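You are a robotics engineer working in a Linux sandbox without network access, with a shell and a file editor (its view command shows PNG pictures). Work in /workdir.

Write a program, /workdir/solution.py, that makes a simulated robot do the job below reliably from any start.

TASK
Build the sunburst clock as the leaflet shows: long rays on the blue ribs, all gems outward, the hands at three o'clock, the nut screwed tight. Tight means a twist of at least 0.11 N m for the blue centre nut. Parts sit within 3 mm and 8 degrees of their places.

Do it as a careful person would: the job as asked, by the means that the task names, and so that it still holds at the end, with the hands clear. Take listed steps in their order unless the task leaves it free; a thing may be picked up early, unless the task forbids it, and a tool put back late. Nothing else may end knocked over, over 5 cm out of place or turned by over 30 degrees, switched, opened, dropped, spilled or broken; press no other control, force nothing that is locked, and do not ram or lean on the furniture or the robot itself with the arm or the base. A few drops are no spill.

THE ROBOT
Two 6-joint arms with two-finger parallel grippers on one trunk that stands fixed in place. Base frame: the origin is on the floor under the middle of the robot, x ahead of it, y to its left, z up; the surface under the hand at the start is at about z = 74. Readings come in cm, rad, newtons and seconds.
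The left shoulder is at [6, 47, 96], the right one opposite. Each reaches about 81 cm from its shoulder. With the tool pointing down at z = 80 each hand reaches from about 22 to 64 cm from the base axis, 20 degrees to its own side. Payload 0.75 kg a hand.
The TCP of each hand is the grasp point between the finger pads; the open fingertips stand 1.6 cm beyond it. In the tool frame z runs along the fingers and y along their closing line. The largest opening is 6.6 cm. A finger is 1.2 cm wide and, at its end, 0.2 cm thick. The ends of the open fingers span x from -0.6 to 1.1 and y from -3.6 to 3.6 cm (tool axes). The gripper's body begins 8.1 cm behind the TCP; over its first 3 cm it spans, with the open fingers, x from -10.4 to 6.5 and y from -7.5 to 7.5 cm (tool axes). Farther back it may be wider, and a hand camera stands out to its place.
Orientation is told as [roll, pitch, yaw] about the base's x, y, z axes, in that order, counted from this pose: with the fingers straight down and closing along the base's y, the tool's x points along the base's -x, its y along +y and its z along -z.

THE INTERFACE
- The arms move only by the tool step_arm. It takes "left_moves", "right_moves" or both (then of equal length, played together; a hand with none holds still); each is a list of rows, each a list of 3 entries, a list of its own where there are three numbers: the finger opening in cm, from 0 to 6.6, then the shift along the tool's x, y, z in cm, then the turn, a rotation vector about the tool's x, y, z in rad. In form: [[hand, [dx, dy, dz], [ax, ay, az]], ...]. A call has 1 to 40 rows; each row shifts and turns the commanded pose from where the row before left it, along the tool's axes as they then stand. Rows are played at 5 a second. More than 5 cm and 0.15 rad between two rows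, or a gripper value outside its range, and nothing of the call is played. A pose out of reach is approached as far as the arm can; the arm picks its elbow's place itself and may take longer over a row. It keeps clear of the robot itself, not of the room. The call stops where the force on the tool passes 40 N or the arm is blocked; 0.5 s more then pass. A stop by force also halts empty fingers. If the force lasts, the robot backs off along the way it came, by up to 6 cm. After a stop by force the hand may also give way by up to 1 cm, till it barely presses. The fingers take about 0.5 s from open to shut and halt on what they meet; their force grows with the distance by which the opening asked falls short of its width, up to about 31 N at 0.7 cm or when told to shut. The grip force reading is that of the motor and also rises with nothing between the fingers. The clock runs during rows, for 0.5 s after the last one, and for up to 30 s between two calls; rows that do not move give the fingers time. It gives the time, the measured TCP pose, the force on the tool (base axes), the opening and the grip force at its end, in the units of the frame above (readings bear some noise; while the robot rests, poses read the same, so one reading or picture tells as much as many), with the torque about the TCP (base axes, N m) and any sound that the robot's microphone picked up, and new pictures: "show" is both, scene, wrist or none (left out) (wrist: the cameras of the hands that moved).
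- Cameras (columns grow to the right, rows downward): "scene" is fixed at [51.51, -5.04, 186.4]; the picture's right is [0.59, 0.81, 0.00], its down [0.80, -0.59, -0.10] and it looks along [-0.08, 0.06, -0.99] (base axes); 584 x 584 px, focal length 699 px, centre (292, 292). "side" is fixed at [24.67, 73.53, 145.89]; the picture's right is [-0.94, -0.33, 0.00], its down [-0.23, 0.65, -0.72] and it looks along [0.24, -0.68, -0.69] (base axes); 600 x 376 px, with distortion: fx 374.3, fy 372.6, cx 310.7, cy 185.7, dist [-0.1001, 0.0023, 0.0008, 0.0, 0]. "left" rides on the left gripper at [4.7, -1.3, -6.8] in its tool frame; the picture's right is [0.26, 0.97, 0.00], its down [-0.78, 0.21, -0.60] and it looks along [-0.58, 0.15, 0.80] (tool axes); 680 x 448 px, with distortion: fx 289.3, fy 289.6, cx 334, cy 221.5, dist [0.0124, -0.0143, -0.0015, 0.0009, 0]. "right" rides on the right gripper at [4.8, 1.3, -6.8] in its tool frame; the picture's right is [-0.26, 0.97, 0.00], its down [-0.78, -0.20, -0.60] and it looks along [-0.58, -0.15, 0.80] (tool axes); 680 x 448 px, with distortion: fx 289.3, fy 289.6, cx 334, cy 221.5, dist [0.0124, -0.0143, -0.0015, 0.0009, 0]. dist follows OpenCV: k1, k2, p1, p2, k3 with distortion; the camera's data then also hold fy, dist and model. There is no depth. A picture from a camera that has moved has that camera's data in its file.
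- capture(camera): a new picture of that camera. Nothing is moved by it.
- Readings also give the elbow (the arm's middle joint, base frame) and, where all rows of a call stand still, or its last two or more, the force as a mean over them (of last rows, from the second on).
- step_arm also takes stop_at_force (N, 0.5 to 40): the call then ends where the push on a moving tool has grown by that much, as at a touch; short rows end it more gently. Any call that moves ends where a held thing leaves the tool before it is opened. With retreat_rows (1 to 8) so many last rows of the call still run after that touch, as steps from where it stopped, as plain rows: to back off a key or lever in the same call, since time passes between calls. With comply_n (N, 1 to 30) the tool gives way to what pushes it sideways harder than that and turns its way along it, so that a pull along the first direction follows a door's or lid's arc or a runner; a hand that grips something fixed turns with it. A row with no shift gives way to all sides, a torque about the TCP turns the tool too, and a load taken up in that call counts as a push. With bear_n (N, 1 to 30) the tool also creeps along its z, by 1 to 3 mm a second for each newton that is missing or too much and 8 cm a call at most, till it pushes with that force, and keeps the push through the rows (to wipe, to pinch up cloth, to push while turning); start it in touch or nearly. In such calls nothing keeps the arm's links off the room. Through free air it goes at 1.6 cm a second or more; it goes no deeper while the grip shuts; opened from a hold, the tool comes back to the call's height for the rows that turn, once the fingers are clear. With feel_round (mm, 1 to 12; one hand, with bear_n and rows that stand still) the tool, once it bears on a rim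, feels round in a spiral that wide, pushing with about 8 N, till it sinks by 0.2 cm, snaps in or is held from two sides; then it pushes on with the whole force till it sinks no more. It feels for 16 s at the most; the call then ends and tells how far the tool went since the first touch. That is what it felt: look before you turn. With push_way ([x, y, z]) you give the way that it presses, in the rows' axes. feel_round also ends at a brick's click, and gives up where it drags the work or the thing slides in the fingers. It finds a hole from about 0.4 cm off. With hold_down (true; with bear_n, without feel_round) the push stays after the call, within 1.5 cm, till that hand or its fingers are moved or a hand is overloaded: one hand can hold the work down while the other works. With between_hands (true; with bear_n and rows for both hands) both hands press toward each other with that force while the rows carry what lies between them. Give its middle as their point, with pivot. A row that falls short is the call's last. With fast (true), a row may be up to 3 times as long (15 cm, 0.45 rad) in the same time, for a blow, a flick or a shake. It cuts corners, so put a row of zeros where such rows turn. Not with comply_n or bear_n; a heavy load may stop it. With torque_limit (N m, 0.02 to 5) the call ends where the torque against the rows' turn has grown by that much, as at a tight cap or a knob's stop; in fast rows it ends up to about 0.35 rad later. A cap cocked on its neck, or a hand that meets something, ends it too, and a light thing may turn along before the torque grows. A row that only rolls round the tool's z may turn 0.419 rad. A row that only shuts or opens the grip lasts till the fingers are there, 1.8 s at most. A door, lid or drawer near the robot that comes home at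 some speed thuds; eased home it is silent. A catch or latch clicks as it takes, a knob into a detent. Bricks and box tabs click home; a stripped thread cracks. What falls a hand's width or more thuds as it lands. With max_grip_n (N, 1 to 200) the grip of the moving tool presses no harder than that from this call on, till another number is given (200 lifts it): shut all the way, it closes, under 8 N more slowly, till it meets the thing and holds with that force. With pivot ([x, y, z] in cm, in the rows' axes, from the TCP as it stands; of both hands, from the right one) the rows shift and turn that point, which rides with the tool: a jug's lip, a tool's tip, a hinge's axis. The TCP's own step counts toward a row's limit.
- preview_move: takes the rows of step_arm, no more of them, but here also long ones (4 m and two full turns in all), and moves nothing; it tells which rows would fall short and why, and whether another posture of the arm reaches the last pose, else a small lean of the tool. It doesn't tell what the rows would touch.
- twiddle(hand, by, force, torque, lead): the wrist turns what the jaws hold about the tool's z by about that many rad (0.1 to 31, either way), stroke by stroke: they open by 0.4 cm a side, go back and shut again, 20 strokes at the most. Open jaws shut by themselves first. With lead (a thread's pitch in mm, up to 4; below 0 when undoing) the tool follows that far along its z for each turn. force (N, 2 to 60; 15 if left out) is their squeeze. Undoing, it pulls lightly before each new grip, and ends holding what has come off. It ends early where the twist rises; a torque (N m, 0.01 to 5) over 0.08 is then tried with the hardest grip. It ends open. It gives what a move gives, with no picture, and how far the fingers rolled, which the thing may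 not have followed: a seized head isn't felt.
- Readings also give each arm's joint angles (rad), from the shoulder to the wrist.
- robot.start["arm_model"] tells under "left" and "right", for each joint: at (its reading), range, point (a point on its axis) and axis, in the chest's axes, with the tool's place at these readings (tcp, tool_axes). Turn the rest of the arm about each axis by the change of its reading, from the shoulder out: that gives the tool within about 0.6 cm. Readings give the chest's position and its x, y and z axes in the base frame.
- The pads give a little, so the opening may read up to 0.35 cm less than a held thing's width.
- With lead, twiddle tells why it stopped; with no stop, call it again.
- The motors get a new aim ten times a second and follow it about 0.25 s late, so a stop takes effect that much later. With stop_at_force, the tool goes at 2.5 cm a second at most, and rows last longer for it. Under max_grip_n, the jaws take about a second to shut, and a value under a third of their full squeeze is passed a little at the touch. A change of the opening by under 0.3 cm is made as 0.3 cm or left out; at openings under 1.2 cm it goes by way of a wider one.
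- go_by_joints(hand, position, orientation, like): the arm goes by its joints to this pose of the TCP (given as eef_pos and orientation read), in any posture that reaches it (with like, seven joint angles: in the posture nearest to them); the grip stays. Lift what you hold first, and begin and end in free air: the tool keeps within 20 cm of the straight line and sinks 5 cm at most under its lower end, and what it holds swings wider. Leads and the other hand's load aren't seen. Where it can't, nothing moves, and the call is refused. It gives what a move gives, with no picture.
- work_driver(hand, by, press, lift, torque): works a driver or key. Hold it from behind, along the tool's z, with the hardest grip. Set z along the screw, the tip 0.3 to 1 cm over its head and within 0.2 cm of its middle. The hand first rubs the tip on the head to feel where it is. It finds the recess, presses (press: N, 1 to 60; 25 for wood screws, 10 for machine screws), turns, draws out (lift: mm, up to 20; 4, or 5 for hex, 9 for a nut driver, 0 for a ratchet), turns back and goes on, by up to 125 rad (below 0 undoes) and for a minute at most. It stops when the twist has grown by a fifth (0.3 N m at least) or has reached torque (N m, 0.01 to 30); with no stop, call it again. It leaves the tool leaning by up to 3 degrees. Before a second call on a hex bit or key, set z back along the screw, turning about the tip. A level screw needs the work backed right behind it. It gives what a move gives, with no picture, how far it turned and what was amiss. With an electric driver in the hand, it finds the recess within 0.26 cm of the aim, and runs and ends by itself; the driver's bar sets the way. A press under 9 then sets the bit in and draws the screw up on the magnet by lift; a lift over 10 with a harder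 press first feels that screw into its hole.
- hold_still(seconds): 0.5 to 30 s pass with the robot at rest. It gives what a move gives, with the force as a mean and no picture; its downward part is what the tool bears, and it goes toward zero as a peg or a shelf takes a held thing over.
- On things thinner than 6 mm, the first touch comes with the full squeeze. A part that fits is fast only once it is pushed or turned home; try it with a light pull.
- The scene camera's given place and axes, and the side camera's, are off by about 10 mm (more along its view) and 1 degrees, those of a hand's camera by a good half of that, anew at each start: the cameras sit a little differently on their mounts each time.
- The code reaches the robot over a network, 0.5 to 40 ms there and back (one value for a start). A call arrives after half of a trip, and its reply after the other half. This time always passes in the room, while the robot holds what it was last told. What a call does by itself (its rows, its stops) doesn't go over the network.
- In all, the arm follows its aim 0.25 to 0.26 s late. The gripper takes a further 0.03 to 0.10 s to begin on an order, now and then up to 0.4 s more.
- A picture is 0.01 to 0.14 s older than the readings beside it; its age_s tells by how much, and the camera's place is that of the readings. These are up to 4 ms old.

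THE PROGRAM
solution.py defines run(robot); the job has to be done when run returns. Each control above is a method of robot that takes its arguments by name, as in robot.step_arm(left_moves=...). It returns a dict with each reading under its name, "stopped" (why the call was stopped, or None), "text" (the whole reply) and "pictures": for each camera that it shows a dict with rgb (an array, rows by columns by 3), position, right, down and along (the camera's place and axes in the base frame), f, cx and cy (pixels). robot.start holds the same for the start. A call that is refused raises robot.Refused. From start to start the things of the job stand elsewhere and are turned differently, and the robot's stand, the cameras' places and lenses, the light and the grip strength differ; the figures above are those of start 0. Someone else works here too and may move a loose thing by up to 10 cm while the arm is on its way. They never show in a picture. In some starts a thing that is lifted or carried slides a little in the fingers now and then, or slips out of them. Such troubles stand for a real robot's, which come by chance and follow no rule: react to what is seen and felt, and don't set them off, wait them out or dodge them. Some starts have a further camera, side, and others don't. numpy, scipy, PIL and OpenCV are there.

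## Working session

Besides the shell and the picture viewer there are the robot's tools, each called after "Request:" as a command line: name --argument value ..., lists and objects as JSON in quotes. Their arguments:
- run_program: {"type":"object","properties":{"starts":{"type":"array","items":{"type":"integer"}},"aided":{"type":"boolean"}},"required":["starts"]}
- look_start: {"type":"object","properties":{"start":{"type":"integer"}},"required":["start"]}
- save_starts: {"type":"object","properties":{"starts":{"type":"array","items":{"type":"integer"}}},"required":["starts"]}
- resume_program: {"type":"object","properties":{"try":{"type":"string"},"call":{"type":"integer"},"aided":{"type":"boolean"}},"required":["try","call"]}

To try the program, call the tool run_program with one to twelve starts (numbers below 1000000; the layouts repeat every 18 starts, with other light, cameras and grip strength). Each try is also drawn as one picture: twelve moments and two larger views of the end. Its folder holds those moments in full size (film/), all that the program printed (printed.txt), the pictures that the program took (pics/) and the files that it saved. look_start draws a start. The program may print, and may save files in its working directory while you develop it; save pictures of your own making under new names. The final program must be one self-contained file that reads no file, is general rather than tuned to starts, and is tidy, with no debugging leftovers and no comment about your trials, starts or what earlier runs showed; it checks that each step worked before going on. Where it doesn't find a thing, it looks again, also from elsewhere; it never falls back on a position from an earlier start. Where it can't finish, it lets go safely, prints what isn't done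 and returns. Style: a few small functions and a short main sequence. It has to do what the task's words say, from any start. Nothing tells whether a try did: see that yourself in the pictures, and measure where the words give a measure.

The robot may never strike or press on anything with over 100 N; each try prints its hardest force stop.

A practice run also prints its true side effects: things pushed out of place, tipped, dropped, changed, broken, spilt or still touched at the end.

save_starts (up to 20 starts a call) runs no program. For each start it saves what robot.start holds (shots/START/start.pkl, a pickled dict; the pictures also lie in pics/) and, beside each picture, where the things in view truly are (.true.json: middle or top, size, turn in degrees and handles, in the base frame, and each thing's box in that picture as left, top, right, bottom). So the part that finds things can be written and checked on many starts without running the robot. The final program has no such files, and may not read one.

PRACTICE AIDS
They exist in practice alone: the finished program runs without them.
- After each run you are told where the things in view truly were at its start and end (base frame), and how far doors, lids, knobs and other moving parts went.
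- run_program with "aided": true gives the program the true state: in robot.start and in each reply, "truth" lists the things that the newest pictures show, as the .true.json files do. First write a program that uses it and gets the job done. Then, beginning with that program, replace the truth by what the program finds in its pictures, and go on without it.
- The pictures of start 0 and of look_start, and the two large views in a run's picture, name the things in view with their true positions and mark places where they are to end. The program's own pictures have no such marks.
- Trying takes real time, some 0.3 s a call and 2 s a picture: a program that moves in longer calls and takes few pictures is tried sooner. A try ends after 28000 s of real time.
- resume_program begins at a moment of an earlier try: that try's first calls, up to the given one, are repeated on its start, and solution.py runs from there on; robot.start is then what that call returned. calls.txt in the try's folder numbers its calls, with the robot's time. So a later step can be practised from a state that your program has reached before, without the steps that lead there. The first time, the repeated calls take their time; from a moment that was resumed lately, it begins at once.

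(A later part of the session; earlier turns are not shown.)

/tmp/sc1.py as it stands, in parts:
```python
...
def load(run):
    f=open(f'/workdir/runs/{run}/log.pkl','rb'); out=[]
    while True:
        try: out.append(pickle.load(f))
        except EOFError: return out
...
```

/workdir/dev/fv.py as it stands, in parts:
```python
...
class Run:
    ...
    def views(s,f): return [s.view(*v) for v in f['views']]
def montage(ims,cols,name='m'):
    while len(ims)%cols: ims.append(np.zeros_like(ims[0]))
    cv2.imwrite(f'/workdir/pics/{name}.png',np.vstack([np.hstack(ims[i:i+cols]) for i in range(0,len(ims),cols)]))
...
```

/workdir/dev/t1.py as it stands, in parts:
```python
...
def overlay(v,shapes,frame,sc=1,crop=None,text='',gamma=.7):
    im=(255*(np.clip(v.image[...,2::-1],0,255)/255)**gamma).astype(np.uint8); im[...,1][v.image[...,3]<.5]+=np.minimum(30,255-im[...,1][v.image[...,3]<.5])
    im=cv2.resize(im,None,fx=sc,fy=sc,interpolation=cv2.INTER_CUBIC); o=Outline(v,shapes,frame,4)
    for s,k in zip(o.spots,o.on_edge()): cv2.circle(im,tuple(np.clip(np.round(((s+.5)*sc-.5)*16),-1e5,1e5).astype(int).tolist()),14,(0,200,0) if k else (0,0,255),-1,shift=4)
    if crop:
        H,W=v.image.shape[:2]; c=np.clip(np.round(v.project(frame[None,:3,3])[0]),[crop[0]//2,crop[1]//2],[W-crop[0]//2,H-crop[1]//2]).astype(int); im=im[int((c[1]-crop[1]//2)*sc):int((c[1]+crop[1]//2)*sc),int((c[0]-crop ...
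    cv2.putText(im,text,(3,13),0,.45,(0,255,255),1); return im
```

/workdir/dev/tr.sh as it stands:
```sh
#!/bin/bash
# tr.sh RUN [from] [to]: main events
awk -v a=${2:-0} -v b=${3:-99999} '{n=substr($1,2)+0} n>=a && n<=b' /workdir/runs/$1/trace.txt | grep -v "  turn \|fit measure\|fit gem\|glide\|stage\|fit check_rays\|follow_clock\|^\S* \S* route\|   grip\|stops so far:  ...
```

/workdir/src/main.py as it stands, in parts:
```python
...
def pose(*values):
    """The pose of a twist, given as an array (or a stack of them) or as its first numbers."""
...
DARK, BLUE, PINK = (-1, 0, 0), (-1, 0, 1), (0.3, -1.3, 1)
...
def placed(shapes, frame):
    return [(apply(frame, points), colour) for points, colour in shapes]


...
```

```bash
cd /workdir/dev; cat > /tmp/g2.py <<'EOF'
import pickle,numpy as np
res=pickle.load(open('/tmp/g1.pkl','rb'))
for name in ('long ray','short ray'):
    R=[x for x in res if x[2]==name]
    s=np.array([x[3] for x in R]); c=np.array([(x[4][2]-x[4][0]) if name[0]=='l' else 1-x[4].max() for x in R])
    H,_,_=np.histogram2d(s,c,[[-50,0,5,10,15,20,30,100],[-5,-.1,0,.1,.2,.3,.4,.5,.6,.7,.8,5]])
    print(name,'cols -5,-.1,0,.1,.2,.3,.4,.5,.6,.7,.8; rows -50,0,5,10,15,20,30'); print(H.astype(int))
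    print([(x[0],x[1],round(x[3]),round(float(k),2)) for x,k in zip(R,c) if x[3]>10 and k<0.3][:60])
EOF
python3 /tmp/g2.py
```

```text
long ray cols -5,-.1,0,.1,.2,.3,.4,.5,.6,.7,.8; rows -50,0,5,10,15,20,30
[[ 7 16  9  0  0  0  0  0  0  0  0]
 [ 0  8 25  0  0  0  0  0  0  0  0]
 [ 1  0  9  0  0  0  0  0  0  0  0]
 [ 1  3  3  0  0  0  0  1  0  0  0]
 [ 0  0  0  3  0  0  0  0  0  0  3]
 [ 0  0  0  2  1  0  0  6 30  9  6]
 [ 0  0  3  0  0  0  0  0 16 12  0]]
[('019_start21', 35, 22, 0.2), ('019_start21', 35, 22, 0.2), ('019_start21', 35, 22, 0.2), ('019_start25', 82, 14, -0.01), ('019_start25', 82, 14, -0.01), ('019_start25', 82, 14, -0.01), ('019_start25', 96, 11, 0.0), ('019_start25', 96, 11, 0.0), ('019_start25', 96, 11, 0.0), ('019_start30', 69, 19, 0.12), ('019_start30', 69, 19, 0.12), ('019_start30', 69, 20, 0.12), ('019_start32', 35, 11, -0.11), ('019_start32', 48, 31, 0.02), ('019_start32', 48, 31, 0.02), ('019_start32', 48, 31, 0.02)]
short ray cols -5,-.1,0,.1,.2,.3,.4,.5,.6,.7,.8; rows -50,0,5,10,15,20,30
[[  8 114  72  19   7   3   2   0   1   0   0]
 [  2   0   4   8  10   8   5   1   1   0   1]
 [  2   0   1   9   8   1   2   0   1   0   1]
 [  2   0   0   0   2   2   1   2   2   3   3]
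 [  1   2   5   0   2   0   0   0   0   1   3]
 [  0   5   9   1   2   4   0   0   0   6  63]
 [  0   1   4   6   0   0   0   6   5   7 105]]
[('019_start18', 35, 26, 0.01), ('019_start18', 51, 22, 0.06), ('019_start18', 51, 22, 0.04), ('019_start18', 66, 24, 0.0), ('019_start18', 80, 19, -0.01), ('019_start18', 96, 30, -0.02), ('019_start21', 35, 25, 0.0), ('019_start21', 52, 28, 0.01), ('019_start21', 52, 13, 0.27), ('019_start21', 68, 14, -0.1), ('019_start21', 68, 14, -0.11), ('019_start21', 81, 31, 0.14), ('019_start21', 81, 30, 0.15), ('019_start21', 117, 25, 0.05), ('019_start21', 119, 20, 0.25), ('019_start21', 119, 20, 0.25), ('019_start21', 133, 28, 0.01), ('019_start25', 37, 27, -0.0), ('019_start25', 39, 26, -0.0), ('019_start25', 67, 27, -0.05), ('019_start26', 35, 17, -0.11), ('019_start26', 51, 19, 0.03), ('019_start26', 51, 19, 0.03), ('019_start26', 67, 30, 0.12), ('019_start26', 86, 27, 0.13), ('019_start30', 35, 20, 0.05), ('019_start30', 35, 20, 0.05), ('019_start30', 69, 16, 0.01), ('019_start30', 86, 29, 0.04), ('019_start30', 184, 33, 0.17), ('019_start30', 184, 33, 0.15), ('019_start30', 184, 33, 0.15), ('019_start32', 35, 20, -0.01), ('019_start32', 48, 30, 0.01), ('019_start32', 68, 33, 0.0), ('019_start32', 81, 30, 0.08), ('019_start32', 98, 24, -0.05), ('019_start32', 112, 27, 0.3), ('019_start32', 112, 27, 0.3), ('019_start32', 129, 22, -0.04), ('019_start32', 142, 32, 0.06), ('019_start32', 468, 14, 0.25)]
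```

```bash
cd /workdir/dev; cat > /tmp/g3.py <<'EOF'
import sys; sys.path.insert(0,'/workdir/dev')
from fv import *
ims=[]
for run,n,nm in [('019_start21',35,0),('019_start30',69,0),('019_start32',48,0),('019_start32',35,0),('019_start21',119,1),('019_start30',184,1),('019_start32',112,1),('019_start21',117,1)]:
    r=Run('/workdir/runs/'+run)
    F=[f for f in r.fits if f['by']=='gem_showing' and f['n']==n and (f['shapes'][0][1]==BLUE)==(nm==0)]
    f=max(F,key=lambda f:f['score']); x=f['shapes'][0][0][:,0].mean()
    ims.append(overlay(r.views(f)[0],placed(f['shapes'],pose(-x)),f['guess']@pose(x),3,(100,100),f"{run[-2:]} {n} {f['score']:.0f}",gamma=1))
montage(ims,4)
EOF
python3 /tmp/g3.py
```

```text
(no output)
```

View /workdir/pics/m.png

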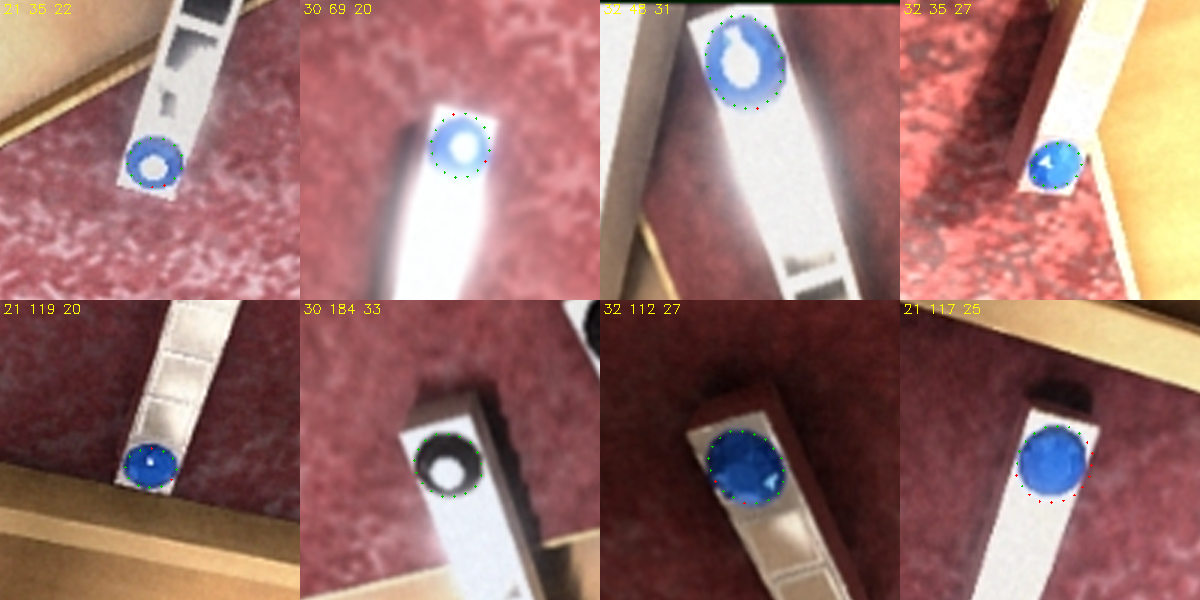

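```bash
cd /workdir; n=$(grep -n "NEXT dial" runs/019_start32/trace.txt | head -1 | cut -d: -f1); tail -n +$((n-6)) runs/019_start32/trace.txt | grep -v "fit measure\|check_rays\|gem_sh" | head -48 | cut -c1-170; for r in 18 26 30; do n=$(grep -n "NEXT dial" runs/019_start$r/trace.txt | head -1 | cut -d: -f1); tail -n +$n runs/019_start$r/trace.txt | grep "stage\|lower\|fit fit_next\|NEXT\|PUT" | head -40 | cut -c1-150; done
```

```text
[352 863s]       stage goal -0.21 err mm [-0.22 -4.15] h 0.64 F [9.7, 11.4, 3.5]
[353 866s]       stage goal -0.16 err mm [-0.04 -0.8 ] h 0.07 F [-0.3, 0.2, -1.4]
[353 866s]    lower 0.07 span 59.3
[354 867s]    grip 2.3 2.3 [49.52 -3.9  79.22]
[356 869s]       fit fit_next short ray 1 sup 1.00 sc 325 at [49.99 -4.48 77.69] moved [-0.04 -0.07 -0.09 -0.32 -2.25 -0.31]
[356 869s] BUILT short ray 12
[356 869s] NEXT dial
[358 875s] route dial [ 61.01 -34.88  75.11] right grip [-0.46  0.    2.31] tilt 6 to [0. 0.] None
[360 882s]    located dial [ 61.11 -34.93  75.17  -0.11   0.15 128.71] tilt 0
[360 882s] route dial [ 61.11 -34.93  75.17] right grip [-0.44  0.12  2.31] tilt 6 to [0. 0.] None
[362 884s]    located dial [ 61.09 -34.94  75.16   0.     0.2  128.75] tilt 0
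[363 886s]       glide right [ 61.28 -35.35  78.17] err mm [-0.23  1.07  0.14] deg [0.31 0.19 0.14] lag [2.76 1.47 3.36] F [1.7, 0.4, 2.3]
[364 887s]       glide right [ 61.28 -35.35  77.47] err mm [ 0.47 -0.45  0.24] deg [-0.18 -0.48  0.07] lag [3.22 1.03 3.6 ] F [2.1, -0.8, 2.6]
[365 888s]    grip 0 3.02 [ 61.31 -35.4   77.46]
[367 897s]       fit look_at_held held 1 sup 0.88 sc 243 at [ 53.82 -11.18  85.81] moved [-0.02  0.02  0.03  0.31  0.2   1.59]
[367 897s]       fit look_at_held held 1 sup 0.85 sc 242 at [ 53.83 -11.19  85.81] moved [-0.02  0.02  0.03  0.5   0.12 -0.  ]
[367 897s]       fit follow_clock clock 1 sup 0.93 sc 219 at [ 53.84 -11.34  77.23] moved [ 0.   -0.06  0.03  0.   -0.07 -0.6 ]
[368 899s]       glide right [ 53.35 -11.19  85.93] err mm [-0.43 -0.9  -3.13] deg [-0.27  0.28 -0.11] lag [ 0.36 -0.    0.42] F [-5.8, -5.1, 0.9]
[369 900s]       glide right [ 53.35 -11.19  85.33] err mm [ 1.27 -0.81  2.28] deg [-0.16 -0.18  0.02] lag [ 1.63 -0.81  2.7 ] F [1.3, 1.9, 0.8]
[370 903s]       stage goal 3.80 err mm [5.74 0.41] h 3.96 F [11.5, 9.7, -0.6]
[371 906s]       stage goal 3.16 err mm [5.31 0.37] h 3.21 F [7.2, 6.5, -3.1]
[372 910s]       stage goal 2.41 err mm [3.86 0.  ] h 2.25 F [14.1, 11.8, -2.9]
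[373 913s]       stage goal 1.45 err mm [1.24 0.29] h 1.18 F [-10.9, -9.5, 0.1]
[374 916s]       stage goal 0.38 err mm [ 0.12 -0.3 ] h 0.39 F [-13.0, -9.4, 2.7]
[375 919s]       stage goal -0.40 err mm [ 0.34 -0.57] h 0.38 F [-4.4, -2.5, 2.2]
[376 922s]       stage goal -0.40 err mm [ 0.43 -0.59] h 0.36 F [-3.9, -0.8, 9.9]
[377 925s]       stage goal -0.40 err mm [ 0.33 -0.56] h 0.36 F [-11.6, -8.9, 10.6]
[378 928s]       stage goal -0.40 err mm [ 0.5  -0.62] h 0.35 F [5.9, 5.4, 5.2]
[378 928s]    lower 0.35 span 58.4
[379 929s]    grip 4.1 4.12 [ 53.56 -11.    81.12]
[381 931s]       fit fit_next dial 1 sup 0.83 sc 213 at [ 53.88 -11.32  78.82] moved [ 0.04  0.01  0.41 -1.27 -2.88  1.16]
[381 931s] NEXT dial
[381 931s] route dial [ 53.88 -11.32  78.82] right grip [-0.15 -0.56  2.3 ] tilt 12 to [0. 0.] None
[383 940s]    located dial [ 54.1  -11.47  78.44  -0.06   9.06  23.8 ] tilt 9
[383 940s] route dial [ 54.1  -11.47  78.44] right grip [-0.69  0.19  2.27] tilt 19 to [0. 0.] None
[386 950s] MISHAP the dial is not where it was
[387 952s]    grip 5.51 5.49 [ 53.91 -11.53  82.79]
[390 962s] parts 10 built nut(51.6,17.2,15) minute hand(52.3,-48.3,0) hour hand(62.1,-48.3,0) short ray(63.3,-16.1,-30) short ray(61.3,-7.1,30) dial(62.1,-47.8,-175)
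[390 962s] NEXT short ray
[390 962s] route short ray [ 63.34 -16.05  75.69] right grip [-1.34  0.    1.13] tilt 26 to [ 6.8  -3.93] None
[392 970s]    located short ray [ 61.38 -15.5   77.69   0.48   1.11 -30.99] tilt 1
[392 970s] route short ray [ 61.38 -15.5   77.69] right grip [-2.59  0.    1.4 ] tilt 19 to [ 6.8  -3.93] None
[394 979s]    located short ray [ 62.44 -16.92  76.3   -7.45   4.05 -26.69] tilt 8
[394 979s] route short ray [ 62.44 -16.92  76.3 ] right grip [-2.34  0.    1.13] tilt 26 to [ 6.8  -3.93] None
[396 988s]    located short ray [ 61.93 -15.26  76.33   4.96 -17.41 -33.02] tilt 18
[396 988s] route short ray [ 61.93 -15.26  76.33] right grip [-0.22  0.    1.19] tilt 19 to [ 6.8  -3.93] None
[398 993s]    located short ray [ 61.98 -15.34  76.59   5.57 -19.42 -34.14] tilt 20
[399 994s]       glide right [ 61.41 -15.21  78.34] err mm [ 7.09 -6.18  5.35] deg [-0.01 -0.75  0.04] lag [10.52 -5.16 15.51] F [3.9, 0.1, 9.6]
[287 630s] NEXT dial
[303 671s]       stage goal 3.80 err mm [5.65 0.66] h 3.61 F [7.0, 8.7, -2.4]
[304 675s]       stage goal 2.81 err mm [4.32 0.51] h 2.73 F [9.3, 12.1, -1.9]
[305 678s]       stage goal 1.93 err mm [1.1 0.8] h 1.59 F [-7.4, -9.5, 0.0]
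[306 681s]       stage goal 0.79 err mm [ 3.19 -0.16] h 1.33 F [-7.9, -9.3, 5.3]
[307 684s]       stage goal 0.53 err mm [ 1.27 -0.33] h 0.30 F [10.9, 12.5, -3.0]
[307 684s]    lower 0.30 span 56.9
[310 686s]       fit fit_next dial 1 sup 0.67 sc 163 at [43.7  -1.39 78.4 ] moved [ 0.    0.05  0.07  0.26 -0.31 -1.62]
[310 686s] NEXT hour hand
[323 716s]       stage goal 2.30 err mm [0.69 1.1 ] h 2.16 F [1.1, 1.0, 0.2]
[324 719s]       stage goal 1.36 err mm [1.74 1.88] h 1.57 F [4.0, 4.0, -1.0]
[325 722s]       stage goal 0.77 err mm [2.13 1.27] h 0.97 F [8.9, 10.5, -1.5]
[326 725s]       stage goal 0.17 err mm [-0.07  0.49] h 0.38 F [4.8, 6.5, -2.9]
[327 728s]       stage goal -0.40 err mm [2.82 1.79] h 0.60 F [1.0, 0.8, -0.2]
[328 731s]       stage goal -0.20 err mm [-0.5   0.33] h -0.12 F [-9.0, -9.7, 1.8]
[328 731s]    lower -0.12 span 57.3
[331 735s]       fit fit_next hour hand 1 sup 0.74 sc 56 at [43.7  -1.35 79.76] moved [-0.02  0.   -0.07  0.04  1.44 -0.13]
[331 735s] NEXT minute hand
[344 764s]       stage goal 1.40 err mm [ 1.24 -0.84] h 1.33 F [-5.9, -6.6, 0.0]
[345 767s]       stage goal 0.53 err mm [ 1.25 -0.51] h 0.61 F [-9.3, -11.0, 1.3]
[346 770s]       stage goal -0.19 err mm [ 2.01 -0.71] h 0.71 F [-7.9, -8.8, -1.3]
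[347 773s]       stage goal -0.09 err mm [ 0.13 -0.1 ] h -0.15 F [0.9, 1.3, 2.8]
[347 773s]    lower -0.15 span 57.5
[350 776s]       fit fit_next minute hand 1 sup 0.93 sc 142 at [43.74 -1.27 80.7 ] moved [ 0.02  0.07 -0.03  0.21  0.8  -0.07]
[350 776s] NEXT nut
[363 806s]       stage goal -0.10 err mm [-1.05 -0.59] h 0.19 F [12.6, -16.0, -1.5]
[363 806s]    lower 0.19 span 59.1
[373 818s]       fit fit_next nut 1 sup 0.91 sc 89 at [43.74 -1.28 82.16] moved [ 0.01 -0.02  0.03 -0.13 -0.51  1.32]
[268 549s] NEXT dial
[282 582s]       stage goal 3.80 err mm [ 5.76 -0.1 ] h 3.63 F [-8.4, -9.7, -1.1]
[283 584s]       stage goal 2.83 err mm [6.84 0.82] h 2.90 F [8.0, 10.2, -1.9]
[284 588s]       stage goal 2.10 err mm [7.42 1.39] h 2.72 F [3.3, 4.0, -1.9]
[285 590s]       stage goal 1.92 err mm [ 3.16 -0.84] h 1.57 F [1.0, 0.6, 0.1]
[286 594s]       stage goal 0.77 err mm [ 1.02 -0.35] h 0.67 F [-7.5, -7.7, -1.6]
[287 597s]       stage goal -0.13 err mm [ 1.32 -0.03] h 0.07 F [-9.5, -11.9, 3.4]
[287 597s]    lower 0.07 span 58.5
[290 600s]       fit fit_next dial 1 sup 0.69 sc 227 at [43.49  3.37 78.37] moved [-0.01  0.08  0.12  0.04 -0.13  1.19]
[290 600s] NEXT hour hand
[296 614s] NEXT hour hand
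[308 640s]       stage goal 2.30 err mm [ 6.66 -1.67] h 2.56 F [3.1, 5.1, 1.5]
[309 643s]       stage goal 1.76 err mm [ 7.55 -1.59] h 2.41 F [9.0, 10.9, -0.8]
[310 646s]       stage goal 1.61 err mm [ 3.7  -2.67] h 1.51 F [-8.2, -9.7, -0.2]
[311 649s]       stage goal 0.71 err mm [ 2.12 -1.73] h 0.84 F [5.5, 6.1, -3.4]
[312 652s]       stage goal 0.04 err mm [ 3.12 -1.74] h 0.70 F [-2.6, -2.8, 4.1]
[313 655s]       stage goal -0.10 err mm [ 4.07 -1.87] h 0.93 F [3.5, 4.7, -0.8]
[314 658s]       stage goal 0.13 err mm [ 2.91 -2.14] h 0.66 F [10.0, 11.4, 0.3]
[315 661s]       stage goal -0.14 err mm [ 2.98 -2.15] h 0.65 F [5.5, 5.0, 0.3]
[316 664s]       stage goal -0.15 err mm [ 3.34 -1.17] h 0.67 F [-10.8, -13.4, 8.0]
[317 667s]       stage goal -0.13 err mm [ 2.75 -2.48] h 0.61 F [-9.7, -11.3, 4.2]
[318 670s]       stage goal -0.19 err mm [ 2.32 -0.96] h 0.19 F [-12.3, -14.0, 4.2]
[318 670s]    lower 0.19 span 59.3
[321 674s]       fit fit_next hour hand 1 sup 0.65 sc 63 at [43.51  3.41 79.74] moved [-0.07 -0.   -0.02 -0.45 -1.43  0.82]
[321 674s] NEXT minute hand
[334 703s]       stage goal 1.40 err mm [ 0.92 -0.65] h 1.05 F [-6.4, -9.0, 0.0]
[335 706s]       stage goal 0.25 err mm [ 8.26 -4.07] h 1.52 F [7.7, 10.1, 6.3]
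[336 709s]       stage goal 0.72 err mm [ 2.41 -0.35] h 0.69 F [-1.7, -3.2, 5.0]
[337 712s]       stage goal -0.11 err mm [ 2.89 -0.54] h 0.70 F [-12.6, -17.7, 11.3]
[338 715s]       stage goal -0.10 err mm [ 2.7  -0.54] h 0.61 F [-0.1, -0.1, 8.5]
[339 718s]       stage goal -0.19 err mm [ 0.24 -0.31] h -0.08 F [7.4, 12.0, 0.3]
[339 718s]    lower -0.08 span 58.9
[342 721s]       fit fit_next minute hand 1 sup 0.91 sc 135 at [43.46  3.42 80.62] moved [-0.06  0.   -0.04 -0.25  1.94 -0.06]
[342 721s] NEXT nut
[355 752s]       stage goal -0.10 err mm [-0.28  0.6 ] h 0.02 F [-9.1, 9.9, 2.0]
[355 752s]    lower 0.02 span 58.0
[376 776s]       fit fit_next nut 1 sup 0.98 sc 59 at [43.53  3.28 82.01] moved [ 0.01 -0.13 -0.04  0.14  0.68 -0.98]
[269 619s] NEXT dial
[284 659s]       stage goal 3.80 err mm [16.4  -0.06] h 3.90 F [5.2, 8.0, -2.4]
[285 662s]       stage goal 3.10 err mm [12.49  0.05] h 3.01 F [-1.2, -2.1, -2.9]
[286 666s]       stage goal 2.21 err mm [5.6 0.5] h 1.73 F [-5.9, -7.8, 0.2]
[287 669s]       stage goal 0.93 err mm [ 7.09 -1.14] h 1.43 F [-7.3, -10.6, 5.3]
[288 672s]       stage goal 0.63 err mm [ 7.69 -0.88] h 1.41 F [2.0, 2.0, 9.2]
[289 675s]       stage goal 0.61 err mm [2.57 0.2 ] h 0.61 F [9.2, 12.6, -2.9]
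[290 678s]       stage goal -0.19 err mm [0.05 0.37] h 0.02 F [-5.5, -9.4, 3.8]
[290 678s]    lower 0.02 span 57.8
[293 681s]       fit fit_next dial 1 sup 0.72 sc 215 at [49.5   3.7  78.26] moved [ 0.17 -0.   -0.01  0.16  4.87 -0.11]
[293 681s] NEXT hour hand
[305 706s]       stage goal 2.30 err mm [-10.7   -0.93] h 2.53 F [-4.8, -7.5, 0.7]
[306 709s]       stage goal 1.73 err mm [-10.35   0.2 ] h 2.21 F [6.9, 8.7, -1.9]
[307 712s]       stage goal 1.41 err mm [-6.13 -0.72] h 1.60 F [-7.4, -9.7, 1.0]
[308 715s]       stage goal 0.80 err mm [-4.58 -0.6 ] h 0.97 F [11.8, 15.5, -2.6]
[309 718s]       stage goal 0.17 err mm [-3.1   0.43] h 0.49 F [10.8, 12.9, -1.8]
[310 721s]       stage goal -0.31 err mm [-1.55  0.29] h 0.21 F [-1.4, -1.8, 2.1]
[310 721s]    lower 0.21 span 58.1
[313 724s]       fit fit_next hour hand 1 sup 0.77 sc 75 at [49.38  3.61 79.66] moved [-0.01 -0.01 -0.12 -0.89 -1.57 -2.39]
[313 724s] NEXT minute hand
[325 745s]       stage goal 1.40 err mm [-5.78  0.59] h 1.41 F [-6.6, -8.4, -1.3]
[326 749s]       stage goal 0.61 err mm [-2.07  0.78] h 0.49 F [-10.1, -13.0, -0.3]
[327 752s]       stage goal -0.31 err mm [-0.45  1.07] h -0.09 F [-9.7, -13.2, 2.1]
[327 752s]    lower -0.09 span 58.5
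[330 755s]       fit fit_next minute hand 1 sup 0.78 sc 112 at [49.28  3.67 80.6 ] moved [-0.12  0.04 -0.08 -0.31 -0.46  1.12]
[330 755s] NEXT nut
[343 784s]       stage goal -0.10 err mm [-0.43 -0.64] h 0.16 F [-3.9, 2.7, -1.2]
[343 784s]    lower 0.16 span 58.6
[352 794s]       fit fit_next nut 1 sup 0.98 sc 74 at [49.41  3.85 82.07] moved [ 0.06 -0.05 -0.01  0.1  -0.8   0.71]
```

```bash
cd /workdir; for r in 32 21; do grep "   lower\|fit fit_next\|BUILT" runs/019_start$r/trace.txt | grep -v BUILT | cut -c1-150 | sed 's/ *fit fit_next//'; done; cd dev;  python3 fv.py 2 1.5 440 330 019_start32 367 381
```

```text
[62 158s]    lower -0.20 span 56.5
[65 161s] long ray 1 sup 1.00 sc 457 at [ 44.75 -11.37  77.52] moved [-0.07 -0.01 -0.27  0.03  3.2   0.63]
[92 235s]    lower -0.05 span 59.1
[95 237s] long ray 1 sup 1.00 sc 376 at [ 62.98 -11.38  77.62] moved [ 0.08  0.03 -0.16  0.16  3.18  0.25]
[123 316s]    lower -0.05 span 52.8
[126 318s] long ray 1 sup 0.95 sc 460 at [ 53.84 -20.43  77.6 ] moved [-0.07  0.05 -0.19  0.54 -0.16  0.49]
[154 398s]    lower 0.05 span 59.1
[157 402s] long ray 1 sup 0.81 sc 174 at [53.91 -2.25 77.75] moved [ 0.05 -0.04 -0.04 -0.02  0.17 -0.47]
[174 448s]    lower -0.01 span 54.3
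[177 451s] short ray 1 sup 1.00 sc 317 at [ 49.9  -18.14  77.7 ] moved [-0.05  0.09 -0.09  0.39 -0.53  0.29]
[190 481s]    lower 0.11 span 54.8
[193 484s] short ray 1 sup 0.97 sc 452 at [ 47.13 -15.25  77.8 ] moved [-0.04  0.07  0.02  0.41 -2.37  0.17]
[205 506s]    lower 0.09 span 59.4
[208 510s] short ray 1 sup 0.89 sc 324 at [ 57.73 -18.2   77.78] moved [ 0.03 -0.07 -0.01  0.05 -0.24 -0.36]
[221 536s]    lower -0.16 span 56.8
[224 540s] short ray 1 sup 0.97 sc 280 at [46.99 -7.36 77.72] moved [ 0.04  0.01 -0.06  0.37 -1.87 -0.43]
[254 616s]    lower 0.52 span 57.6
[263 637s]    lower 0.52 span 58.1
[271 655s]    lower -0.07 span 58.3
[274 658s] short ray 1 sup 0.86 sc 162 at [57.8  -4.51 77.8 ] moved [ 0.03 -0.02  0.01  0.01  0.31  0.55]
[301 729s]    lower 0.06 span 58.3
[304 733s] short ray 1 sup 0.85 sc 195 at [60.65 -7.44 77.81] moved [-0.03 -0.04  0.02 -0.07  0.56 -0.7 ]
[331 801s]    lower 0.12 span 57.8
[334 804s] short ray 1 sup 1.00 sc 206 at [ 61.04 -15.47  77.93] moved [ 0.43  0.02  0.15 -0.53  6.34  1.45]
[353 866s]    lower 0.07 span 59.3
[356 869s] short ray 1 sup 1.00 sc 325 at [49.99 -4.48 77.69] moved [-0.04 -0.07 -0.09 -0.32 -2.25 -0.31]
[378 928s]    lower 0.35 span 58.4
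[381 931s] dial 1 sup 0.83 sc 213 at [ 53.88 -11.32  78.82] moved [ 0.04  0.01  0.41 -1.27 -2.88  1.16]
[421 1033s]    lower 0.16 span 58.9
[424 1036s] short ray 1 sup 0.99 sc 331 at [ 60.68 -15.2   77.85] moved [ 0.1   0.14  0.06 -0.65 -2.83  0.72]
[47 126s]    lower -0.01 span 56.3
[50 130s] long ray 1 sup 0.88 sc 443 at [49.39  7.76 77.51] moved [ 0.19  0.02 -0.09 -0.38  1.36  0.14]
[63 161s]    lower 0.20 span 59.2
[66 165s] long ray 1 sup 0.91 sc 443 at [40.45 -1.6  77.56] moved [ 0.01  0.05 -0.04 -0.96  1.05 -0.53]
[95 236s]    lower 0.60 span 52.6
[104 257s]    lower 0.63 span 52.8
[111 272s]    lower 0.03 span 52.9
[114 275s] long ray 1 sup 0.92 sc 463 at [ 49.73 -10.56  77.52] moved [-0.05  0.13 -0.08  0.05 -1.1   0.21]
[147 373s]    lower 0.11 span 57.9
[150 375s] long ray 1 sup 0.91 sc 420 at [58.65 -1.49 77.5 ] moved [ 0.02 -0.02 -0.1   0.34  3.23 -0.45]
[166 411s]    lower 0.45 span 57.7
[172 422s]    lower -0.12 span 57.2
[175 426s] short ray 1 sup 0.98 sc 298 at [42.82 -5.33 77.53] moved [-0.1  -0.06 -0.07 -0.19  0.86  0.31]
[188 456s]    lower -0.16 span 54.4
[191 459s] short ray 1 sup 1.00 sc 311 at [45.67 -8.19 77.52] moved [-0.07 -0.03 -0.08 -0.13  0.5  -0.27]
[204 484s]    lower 0.06 span 59.1
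[207 488s] short ray 1 sup 1.00 sc 318 at [53.43 -8.23 77.59] moved [-0.1  -0.08 -0.01  0.21  0.57  0.04]
[233 559s]    lower 0.49 span 58.3
[240 574s]    lower 0.21 span 56.4
[243 578s] short ray 1 sup 0.90 sc 206 at [42.68  2.55 77.6 ] moved [ 0.03 -0.04  0.   -0.08  0.4  -0.  ]
[256 605s]    lower 0.06 span 57.0
[259 608s] short ray 1 sup 1.00 sc 502 at [45.6   5.4  77.63] moved [-0.01  0.    0.03 -0.17 -1.71 -0.32]
[289 686s]    lower 0.25 span 58.9
[292 688s] short ray 1 sup 0.99 sc 302 at [56.36  2.46 77.5 ] moved [ 0.11  0.03 -0.1  -0.24 -2.89 -0.14]
[342 821s]    lower 0.08 span 58.4
[345 829s] short ray 1 sup 1.00 sc 383 at [56.48 -5.34 77.55] moved [ 0.07 -0.08 -0.05 -0.28 -0.78 -0.14]
```

View /workdir/pics/m.png

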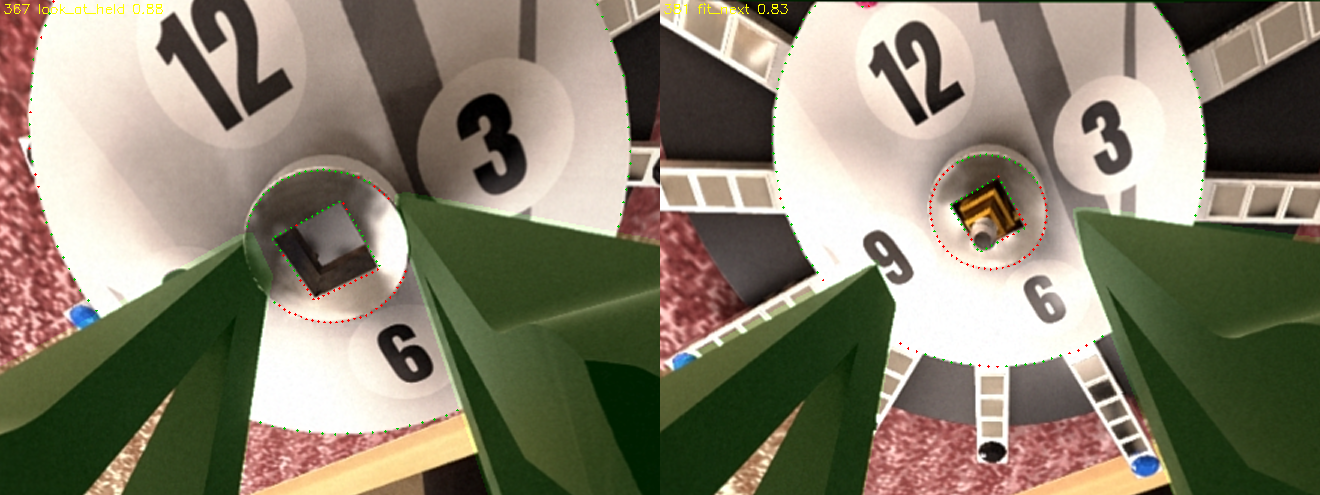

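```bash
cd /workdir; awk '{n=substr($1,2)+0} n>=322 && n<=337' runs/019_start32/trace.txt | grep -v gem_sh | cut -c1-160; echo; W=230 dev/tr.sh 019_start21 345 450 | grep -v "fit \|!!" | head -70
```

```text
[322 783s]       fit measure short ray 2 sup 0.92 sc 237 at [43.5   3.8  75.74] moved [-0.02  0.01  0.05 -0.09  0.15 -0.16]
[322 783s]       fit measure short ray 2 sup 0.94 sc 231 at [43.43  3.78 75.8 ] moved [-0.09  0.03  0.12 -0.47  1.08 -0.32]
[322 783s]    located short ray [43.5   3.8  75.74 -0.13  0.13 30.86] tilt 0
[323 785s]       glide right [41.28  2.48 77.85] err mm [-1.71  1.17 -0.32] deg [-0.04 -0.26  0.62] lag [ 3.78 -1.22  3.53] F [0.6, 0.7, 2.3]
[324 786s]       glide right [41.28  2.48 77.15] err mm [-1.5  -0.73 -1.34] deg [-0.37  0.01  0.45] lag [ 2.29 -1.99  2.17] F [-1.2, -1.2, 2.4]
[325 787s]    grip 0 1.2 [41.22  2.44 76.99]
[327 792s]       fit look_at_held held 1 sup 0.58 sc 16 at [ 58.76 -14.16  80.72] moved [-0.05 -0.01 -0.03 -0.18  2.01  0.44]
[327 792s]       fit look_at_held held 1 sup 0.63 sc 33 at [ 58.56 -13.89  80.28] moved [ 0.38  0.12  0.29  0.48 -4.53  1.54]
[327 792s]       fit follow_clock clock 1 sup 0.69 sc 896 at [ 53.86 -11.35  77.23] moved [ 0.02 -0.06  0.02 -0.16 -0.01  0.26]
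[328 794s]       glide right [ 58.56 -14.38  81.19] err mm [-0.78  0.81 -2.85] deg [-0.49 -0.18 -0.18] lag [ 2.62 -1.32  0.25] F [12.1, 9.3, -2.6]
[329 795s]       glide right [ 58.56 -14.38  80.59] err mm [-1.66  1.2  -0.52] deg [-0.13  0.05  0.26] lag [ 0.97 -0.11 -0.28] F [-3.2, -2.3, -2.3]
[330 798s]       stage goal 0.40 err mm [-3.17  2.64] h 0.91 F [1.3, 0.5, -2.1]
[331 801s]       stage goal 0.11 err mm [0.38 0.29] h 0.12 F [-1.5, -0.9, 5.6]
[331 801s]    lower 0.12 span 57.8
[332 803s]    grip 2.3 2.3 [ 58.51 -14.34  79.53]
[334 804s]       fit fit_next short ray 1 sup 1.00 sc 206 at [ 61.04 -15.47  77.93] moved [ 0.43  0.02  0.15 -0.53  6.34  1.45]
[334 804s] NEXT short ray
[334 804s] route short ray [ 61.04 -15.47  77.93] right grip [-1.34  0.    1.13] tilt 26 to [ 6.8  -3.93] None
[336 811s]       fit measure short ray 1 sup 0.23 sc 9 at [ 61.13 -15.79  75.65] moved [ 0.42 -0.13 -0.04  0.2   0.13 -0.98]
[336 811s]       fit measure short ray 1 sup 1.00 sc 211 at [ 60.91 -15.39  77.96] moved [ 0.02  0.11 -0.02 -1.44  4.29  0.54]
[336 811s]       fit measure short ray 1 sup 0.22 sc 27 at [ 60.9  -15.71  75.67] moved [-0.18  0.17 -0.02 -0.06  0.15 -0.39]
[336 811s]       fit measure short ray 1 sup 0.83 sc 142 at [ 60.87 -15.42  78.09] moved [-0.   -0.06  0.11  1.24  3.24 -2.42]
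[336 811s]       fit measure short ray 1 sup 0.24 sc 27 at [ 60.9  -15.71  75.68] moved [-0.    0.28 -0.   -0.02  0.02 -0.02]
[336 811s]       fit measure short ray 1 sup 0.82 sc 150 at [ 60.89 -15.43  78.08] moved [ 0.15  0.04  0.23  1.25  3.69 -2.73]
[336 811s]       fit measure short ray 1 sup 0.29 sc 94 at [ 61.42 -14.71  75.82] moved [-0.05  0.85  0.13  0.28 -0.1  -0.97]
[336 811s]       fit measure short ray 1 sup 0.99 sc 209 at [ 60.91 -15.38  77.95] moved [-0.16  0.02  0.1  -1.04  4.81  0.69]
[336 811s]    located short ray [ 60.91 -15.39  77.96  -0.29   4.56 -29.44] tilt 5
[336 811s] BUILT short ray 11
[336 811s] NEXT short ray
[336 811s] route short ray [37.01  6.62 74.69] left grip [1.46 0.   1.05] tilt 33 to [-3.92  6.8 ] None

[345 829s] BUILT short ray 11
[345 829s] NEXT short ray
[348 845s] MISHAP the short ray is not where it was
[352 855s] parts 11 built nut(49.9,30.4,15) minute hand(48.1,-38.4,0) hour hand(62.4,-34.9,-100) dial(54.9,-20.4,90) short ray(35.1,-30.9,-10)
[352 855s] NEXT short ray
[354 864s]    located short ray [ 34.68 -30.9   75.46  -0.07  -0.1   -7.82] tilt 0
[355 867s]    rebase [-0.98  0.25  1.96 -0.05 -0.07 -0.11]
[355 867s] MISHAP a pose is out of reach
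[359 877s] parts 11 built nut(49.9,30.4,15) minute hand(48.1,-38.4,0) dial(54.9,-20.4,90) hour hand(62.4,-34.9,-100) short ray(35.1,-30.9,-10)
[359 877s] NEXT short ray
[361 887s]    located short ray [ 34.69 -30.92  75.5   -0.04  -0.01  -7.79] tilt 0
[362 890s]    rebase [-0.96 -0.3   1.74  0.47  0.47  0.1 ]
[362 890s] MISHAP a pose is out of reach
[379 924s] parts 11 built nut(49.9,30.6,5) dial(54.9,-20.4,90) minute hand(48.1,-38.6,0) hour hand(62.6,-35.1,-105) short ray(55.4,-40.1,135)
[379 924s] NEXT short ray
[382 944s]    located short ray [ 51.64 -39.33  76.66   4.44   4.51   6.53] tilt 6
[385 956s] MISHAP the short ray is not where it was
[389 968s] parts 11 built nut(49.9,30.4,15) minute hand(48.1,-38.4,0) dial(54.9,-20.4,90) hour hand(62.4,-34.9,-100) short ray(35.1,-30.9,-10)
[389 968s] NEXT short ray
[391 978s]    located short ray [ 34.71 -30.9   75.49   0.05  -0.04  -7.68] tilt 0
[392 981s]    rebase [-1.03  0.18  1.83 -0.17  0.25  0.07]
[392 981s] MISHAP a pose is out of reach
[396 991s] parts 11 built nut(49.9,30.4,15) minute hand(48.1,-38.4,0) dial(54.9,-20.4,90) hour hand(62.4,-34.9,-100) short ray(35.1,-30.9,-10)
[396 991s] NEXT short ray
[398 1000s]    located short ray [ 34.72 -30.95  75.48  -0.24  -0.1   -7.95] tilt 0
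[399 1003s]    rebase [-1.28  0.21  1.29  0.1  -0.06 -0.21]
[399 1003s] MISHAP a pose is out of reach
[403 1013s] parts 11 built nut(49.9,30.4,15) minute hand(48.1,-38.4,0) dial(54.9,-20.4,90) hour hand(62.4,-34.9,-100) short ray(35.1,-30.9,-10)
[403 1013s] NEXT short ray
[405 1023s]    located short ray [ 34.7  -30.93  75.5    0.06  -0.03  -8.05] tilt 0
[406 1026s]    rebase [-0.87  0.07  1.96  0.2   0.07  0.15]
[406 1026s] MISHAP a pose is out of reach
[423 1060s] parts 11 built nut(49.9,30.6,25) dial(54.9,-20.4,90) minute hand(48.1,-38.6,0) hour hand(62.6,-35.1,-105) short ray(55.4,-40.1,135)
[423 1060s] NEXT short ray
[426 1078s] MISHAP the short ray is not where it was
[430 1089s] parts 11 built nut(49.9,30.4,15) minute hand(48.1,-38.4,0) dial(54.9,-20.4,90) hour hand(62.4,-34.9,-100) short ray(35.1,-30.9,-10)
[430 1089s] NEXT short ray
[432 1099s]    located short ray [ 34.69 -30.92  75.48  -0.08   0.15  -7.9 ] tilt 0
[433 1102s]    rebase [-1.03 -0.19  1.77  0.15  0.27  0.07]
[433 1102s] MISHAP a pose is out of reach
[437 1112s] parts 11 built nut(49.9,30.4,15) minute hand(48.1,-38.4,0) dial(54.9,-20.4,90) hour hand(62.4,-34.9,-100) short ray(35.1,-30.9,-10)
[437 1112s] NEXT short ray
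[439 1122s]    located short ray [ 34.71 -30.93  75.48   0.    -0.    -7.85] tilt 0
[440 1124s]    rebase [-0.99  0.11  1.81  0.1   0.22 -0.25]
[440 1124s] MISHAP a pose is out of reach
[444 1134s] parts 11 built nut(49.9,30.4,15) minute hand(48.1,-38.4,0) dial(54.9,-20.4,90) hour hand(62.4,-34.9,-100) short ray(35.1,-30.9,-10)
[444 1134s] NEXT short ray
[446 1144s]    located short ray [ 34.69 -30.95  75.47   0.    -0.18  -7.76] tilt 0
[447 1147s]    rebase [-1.21 -0.18  1.59 -0.16  0.22  0.2 ]
[447 1147s] MISHAP a pose is out of reach
[447 1147s] STUCK a step fails again and again
```

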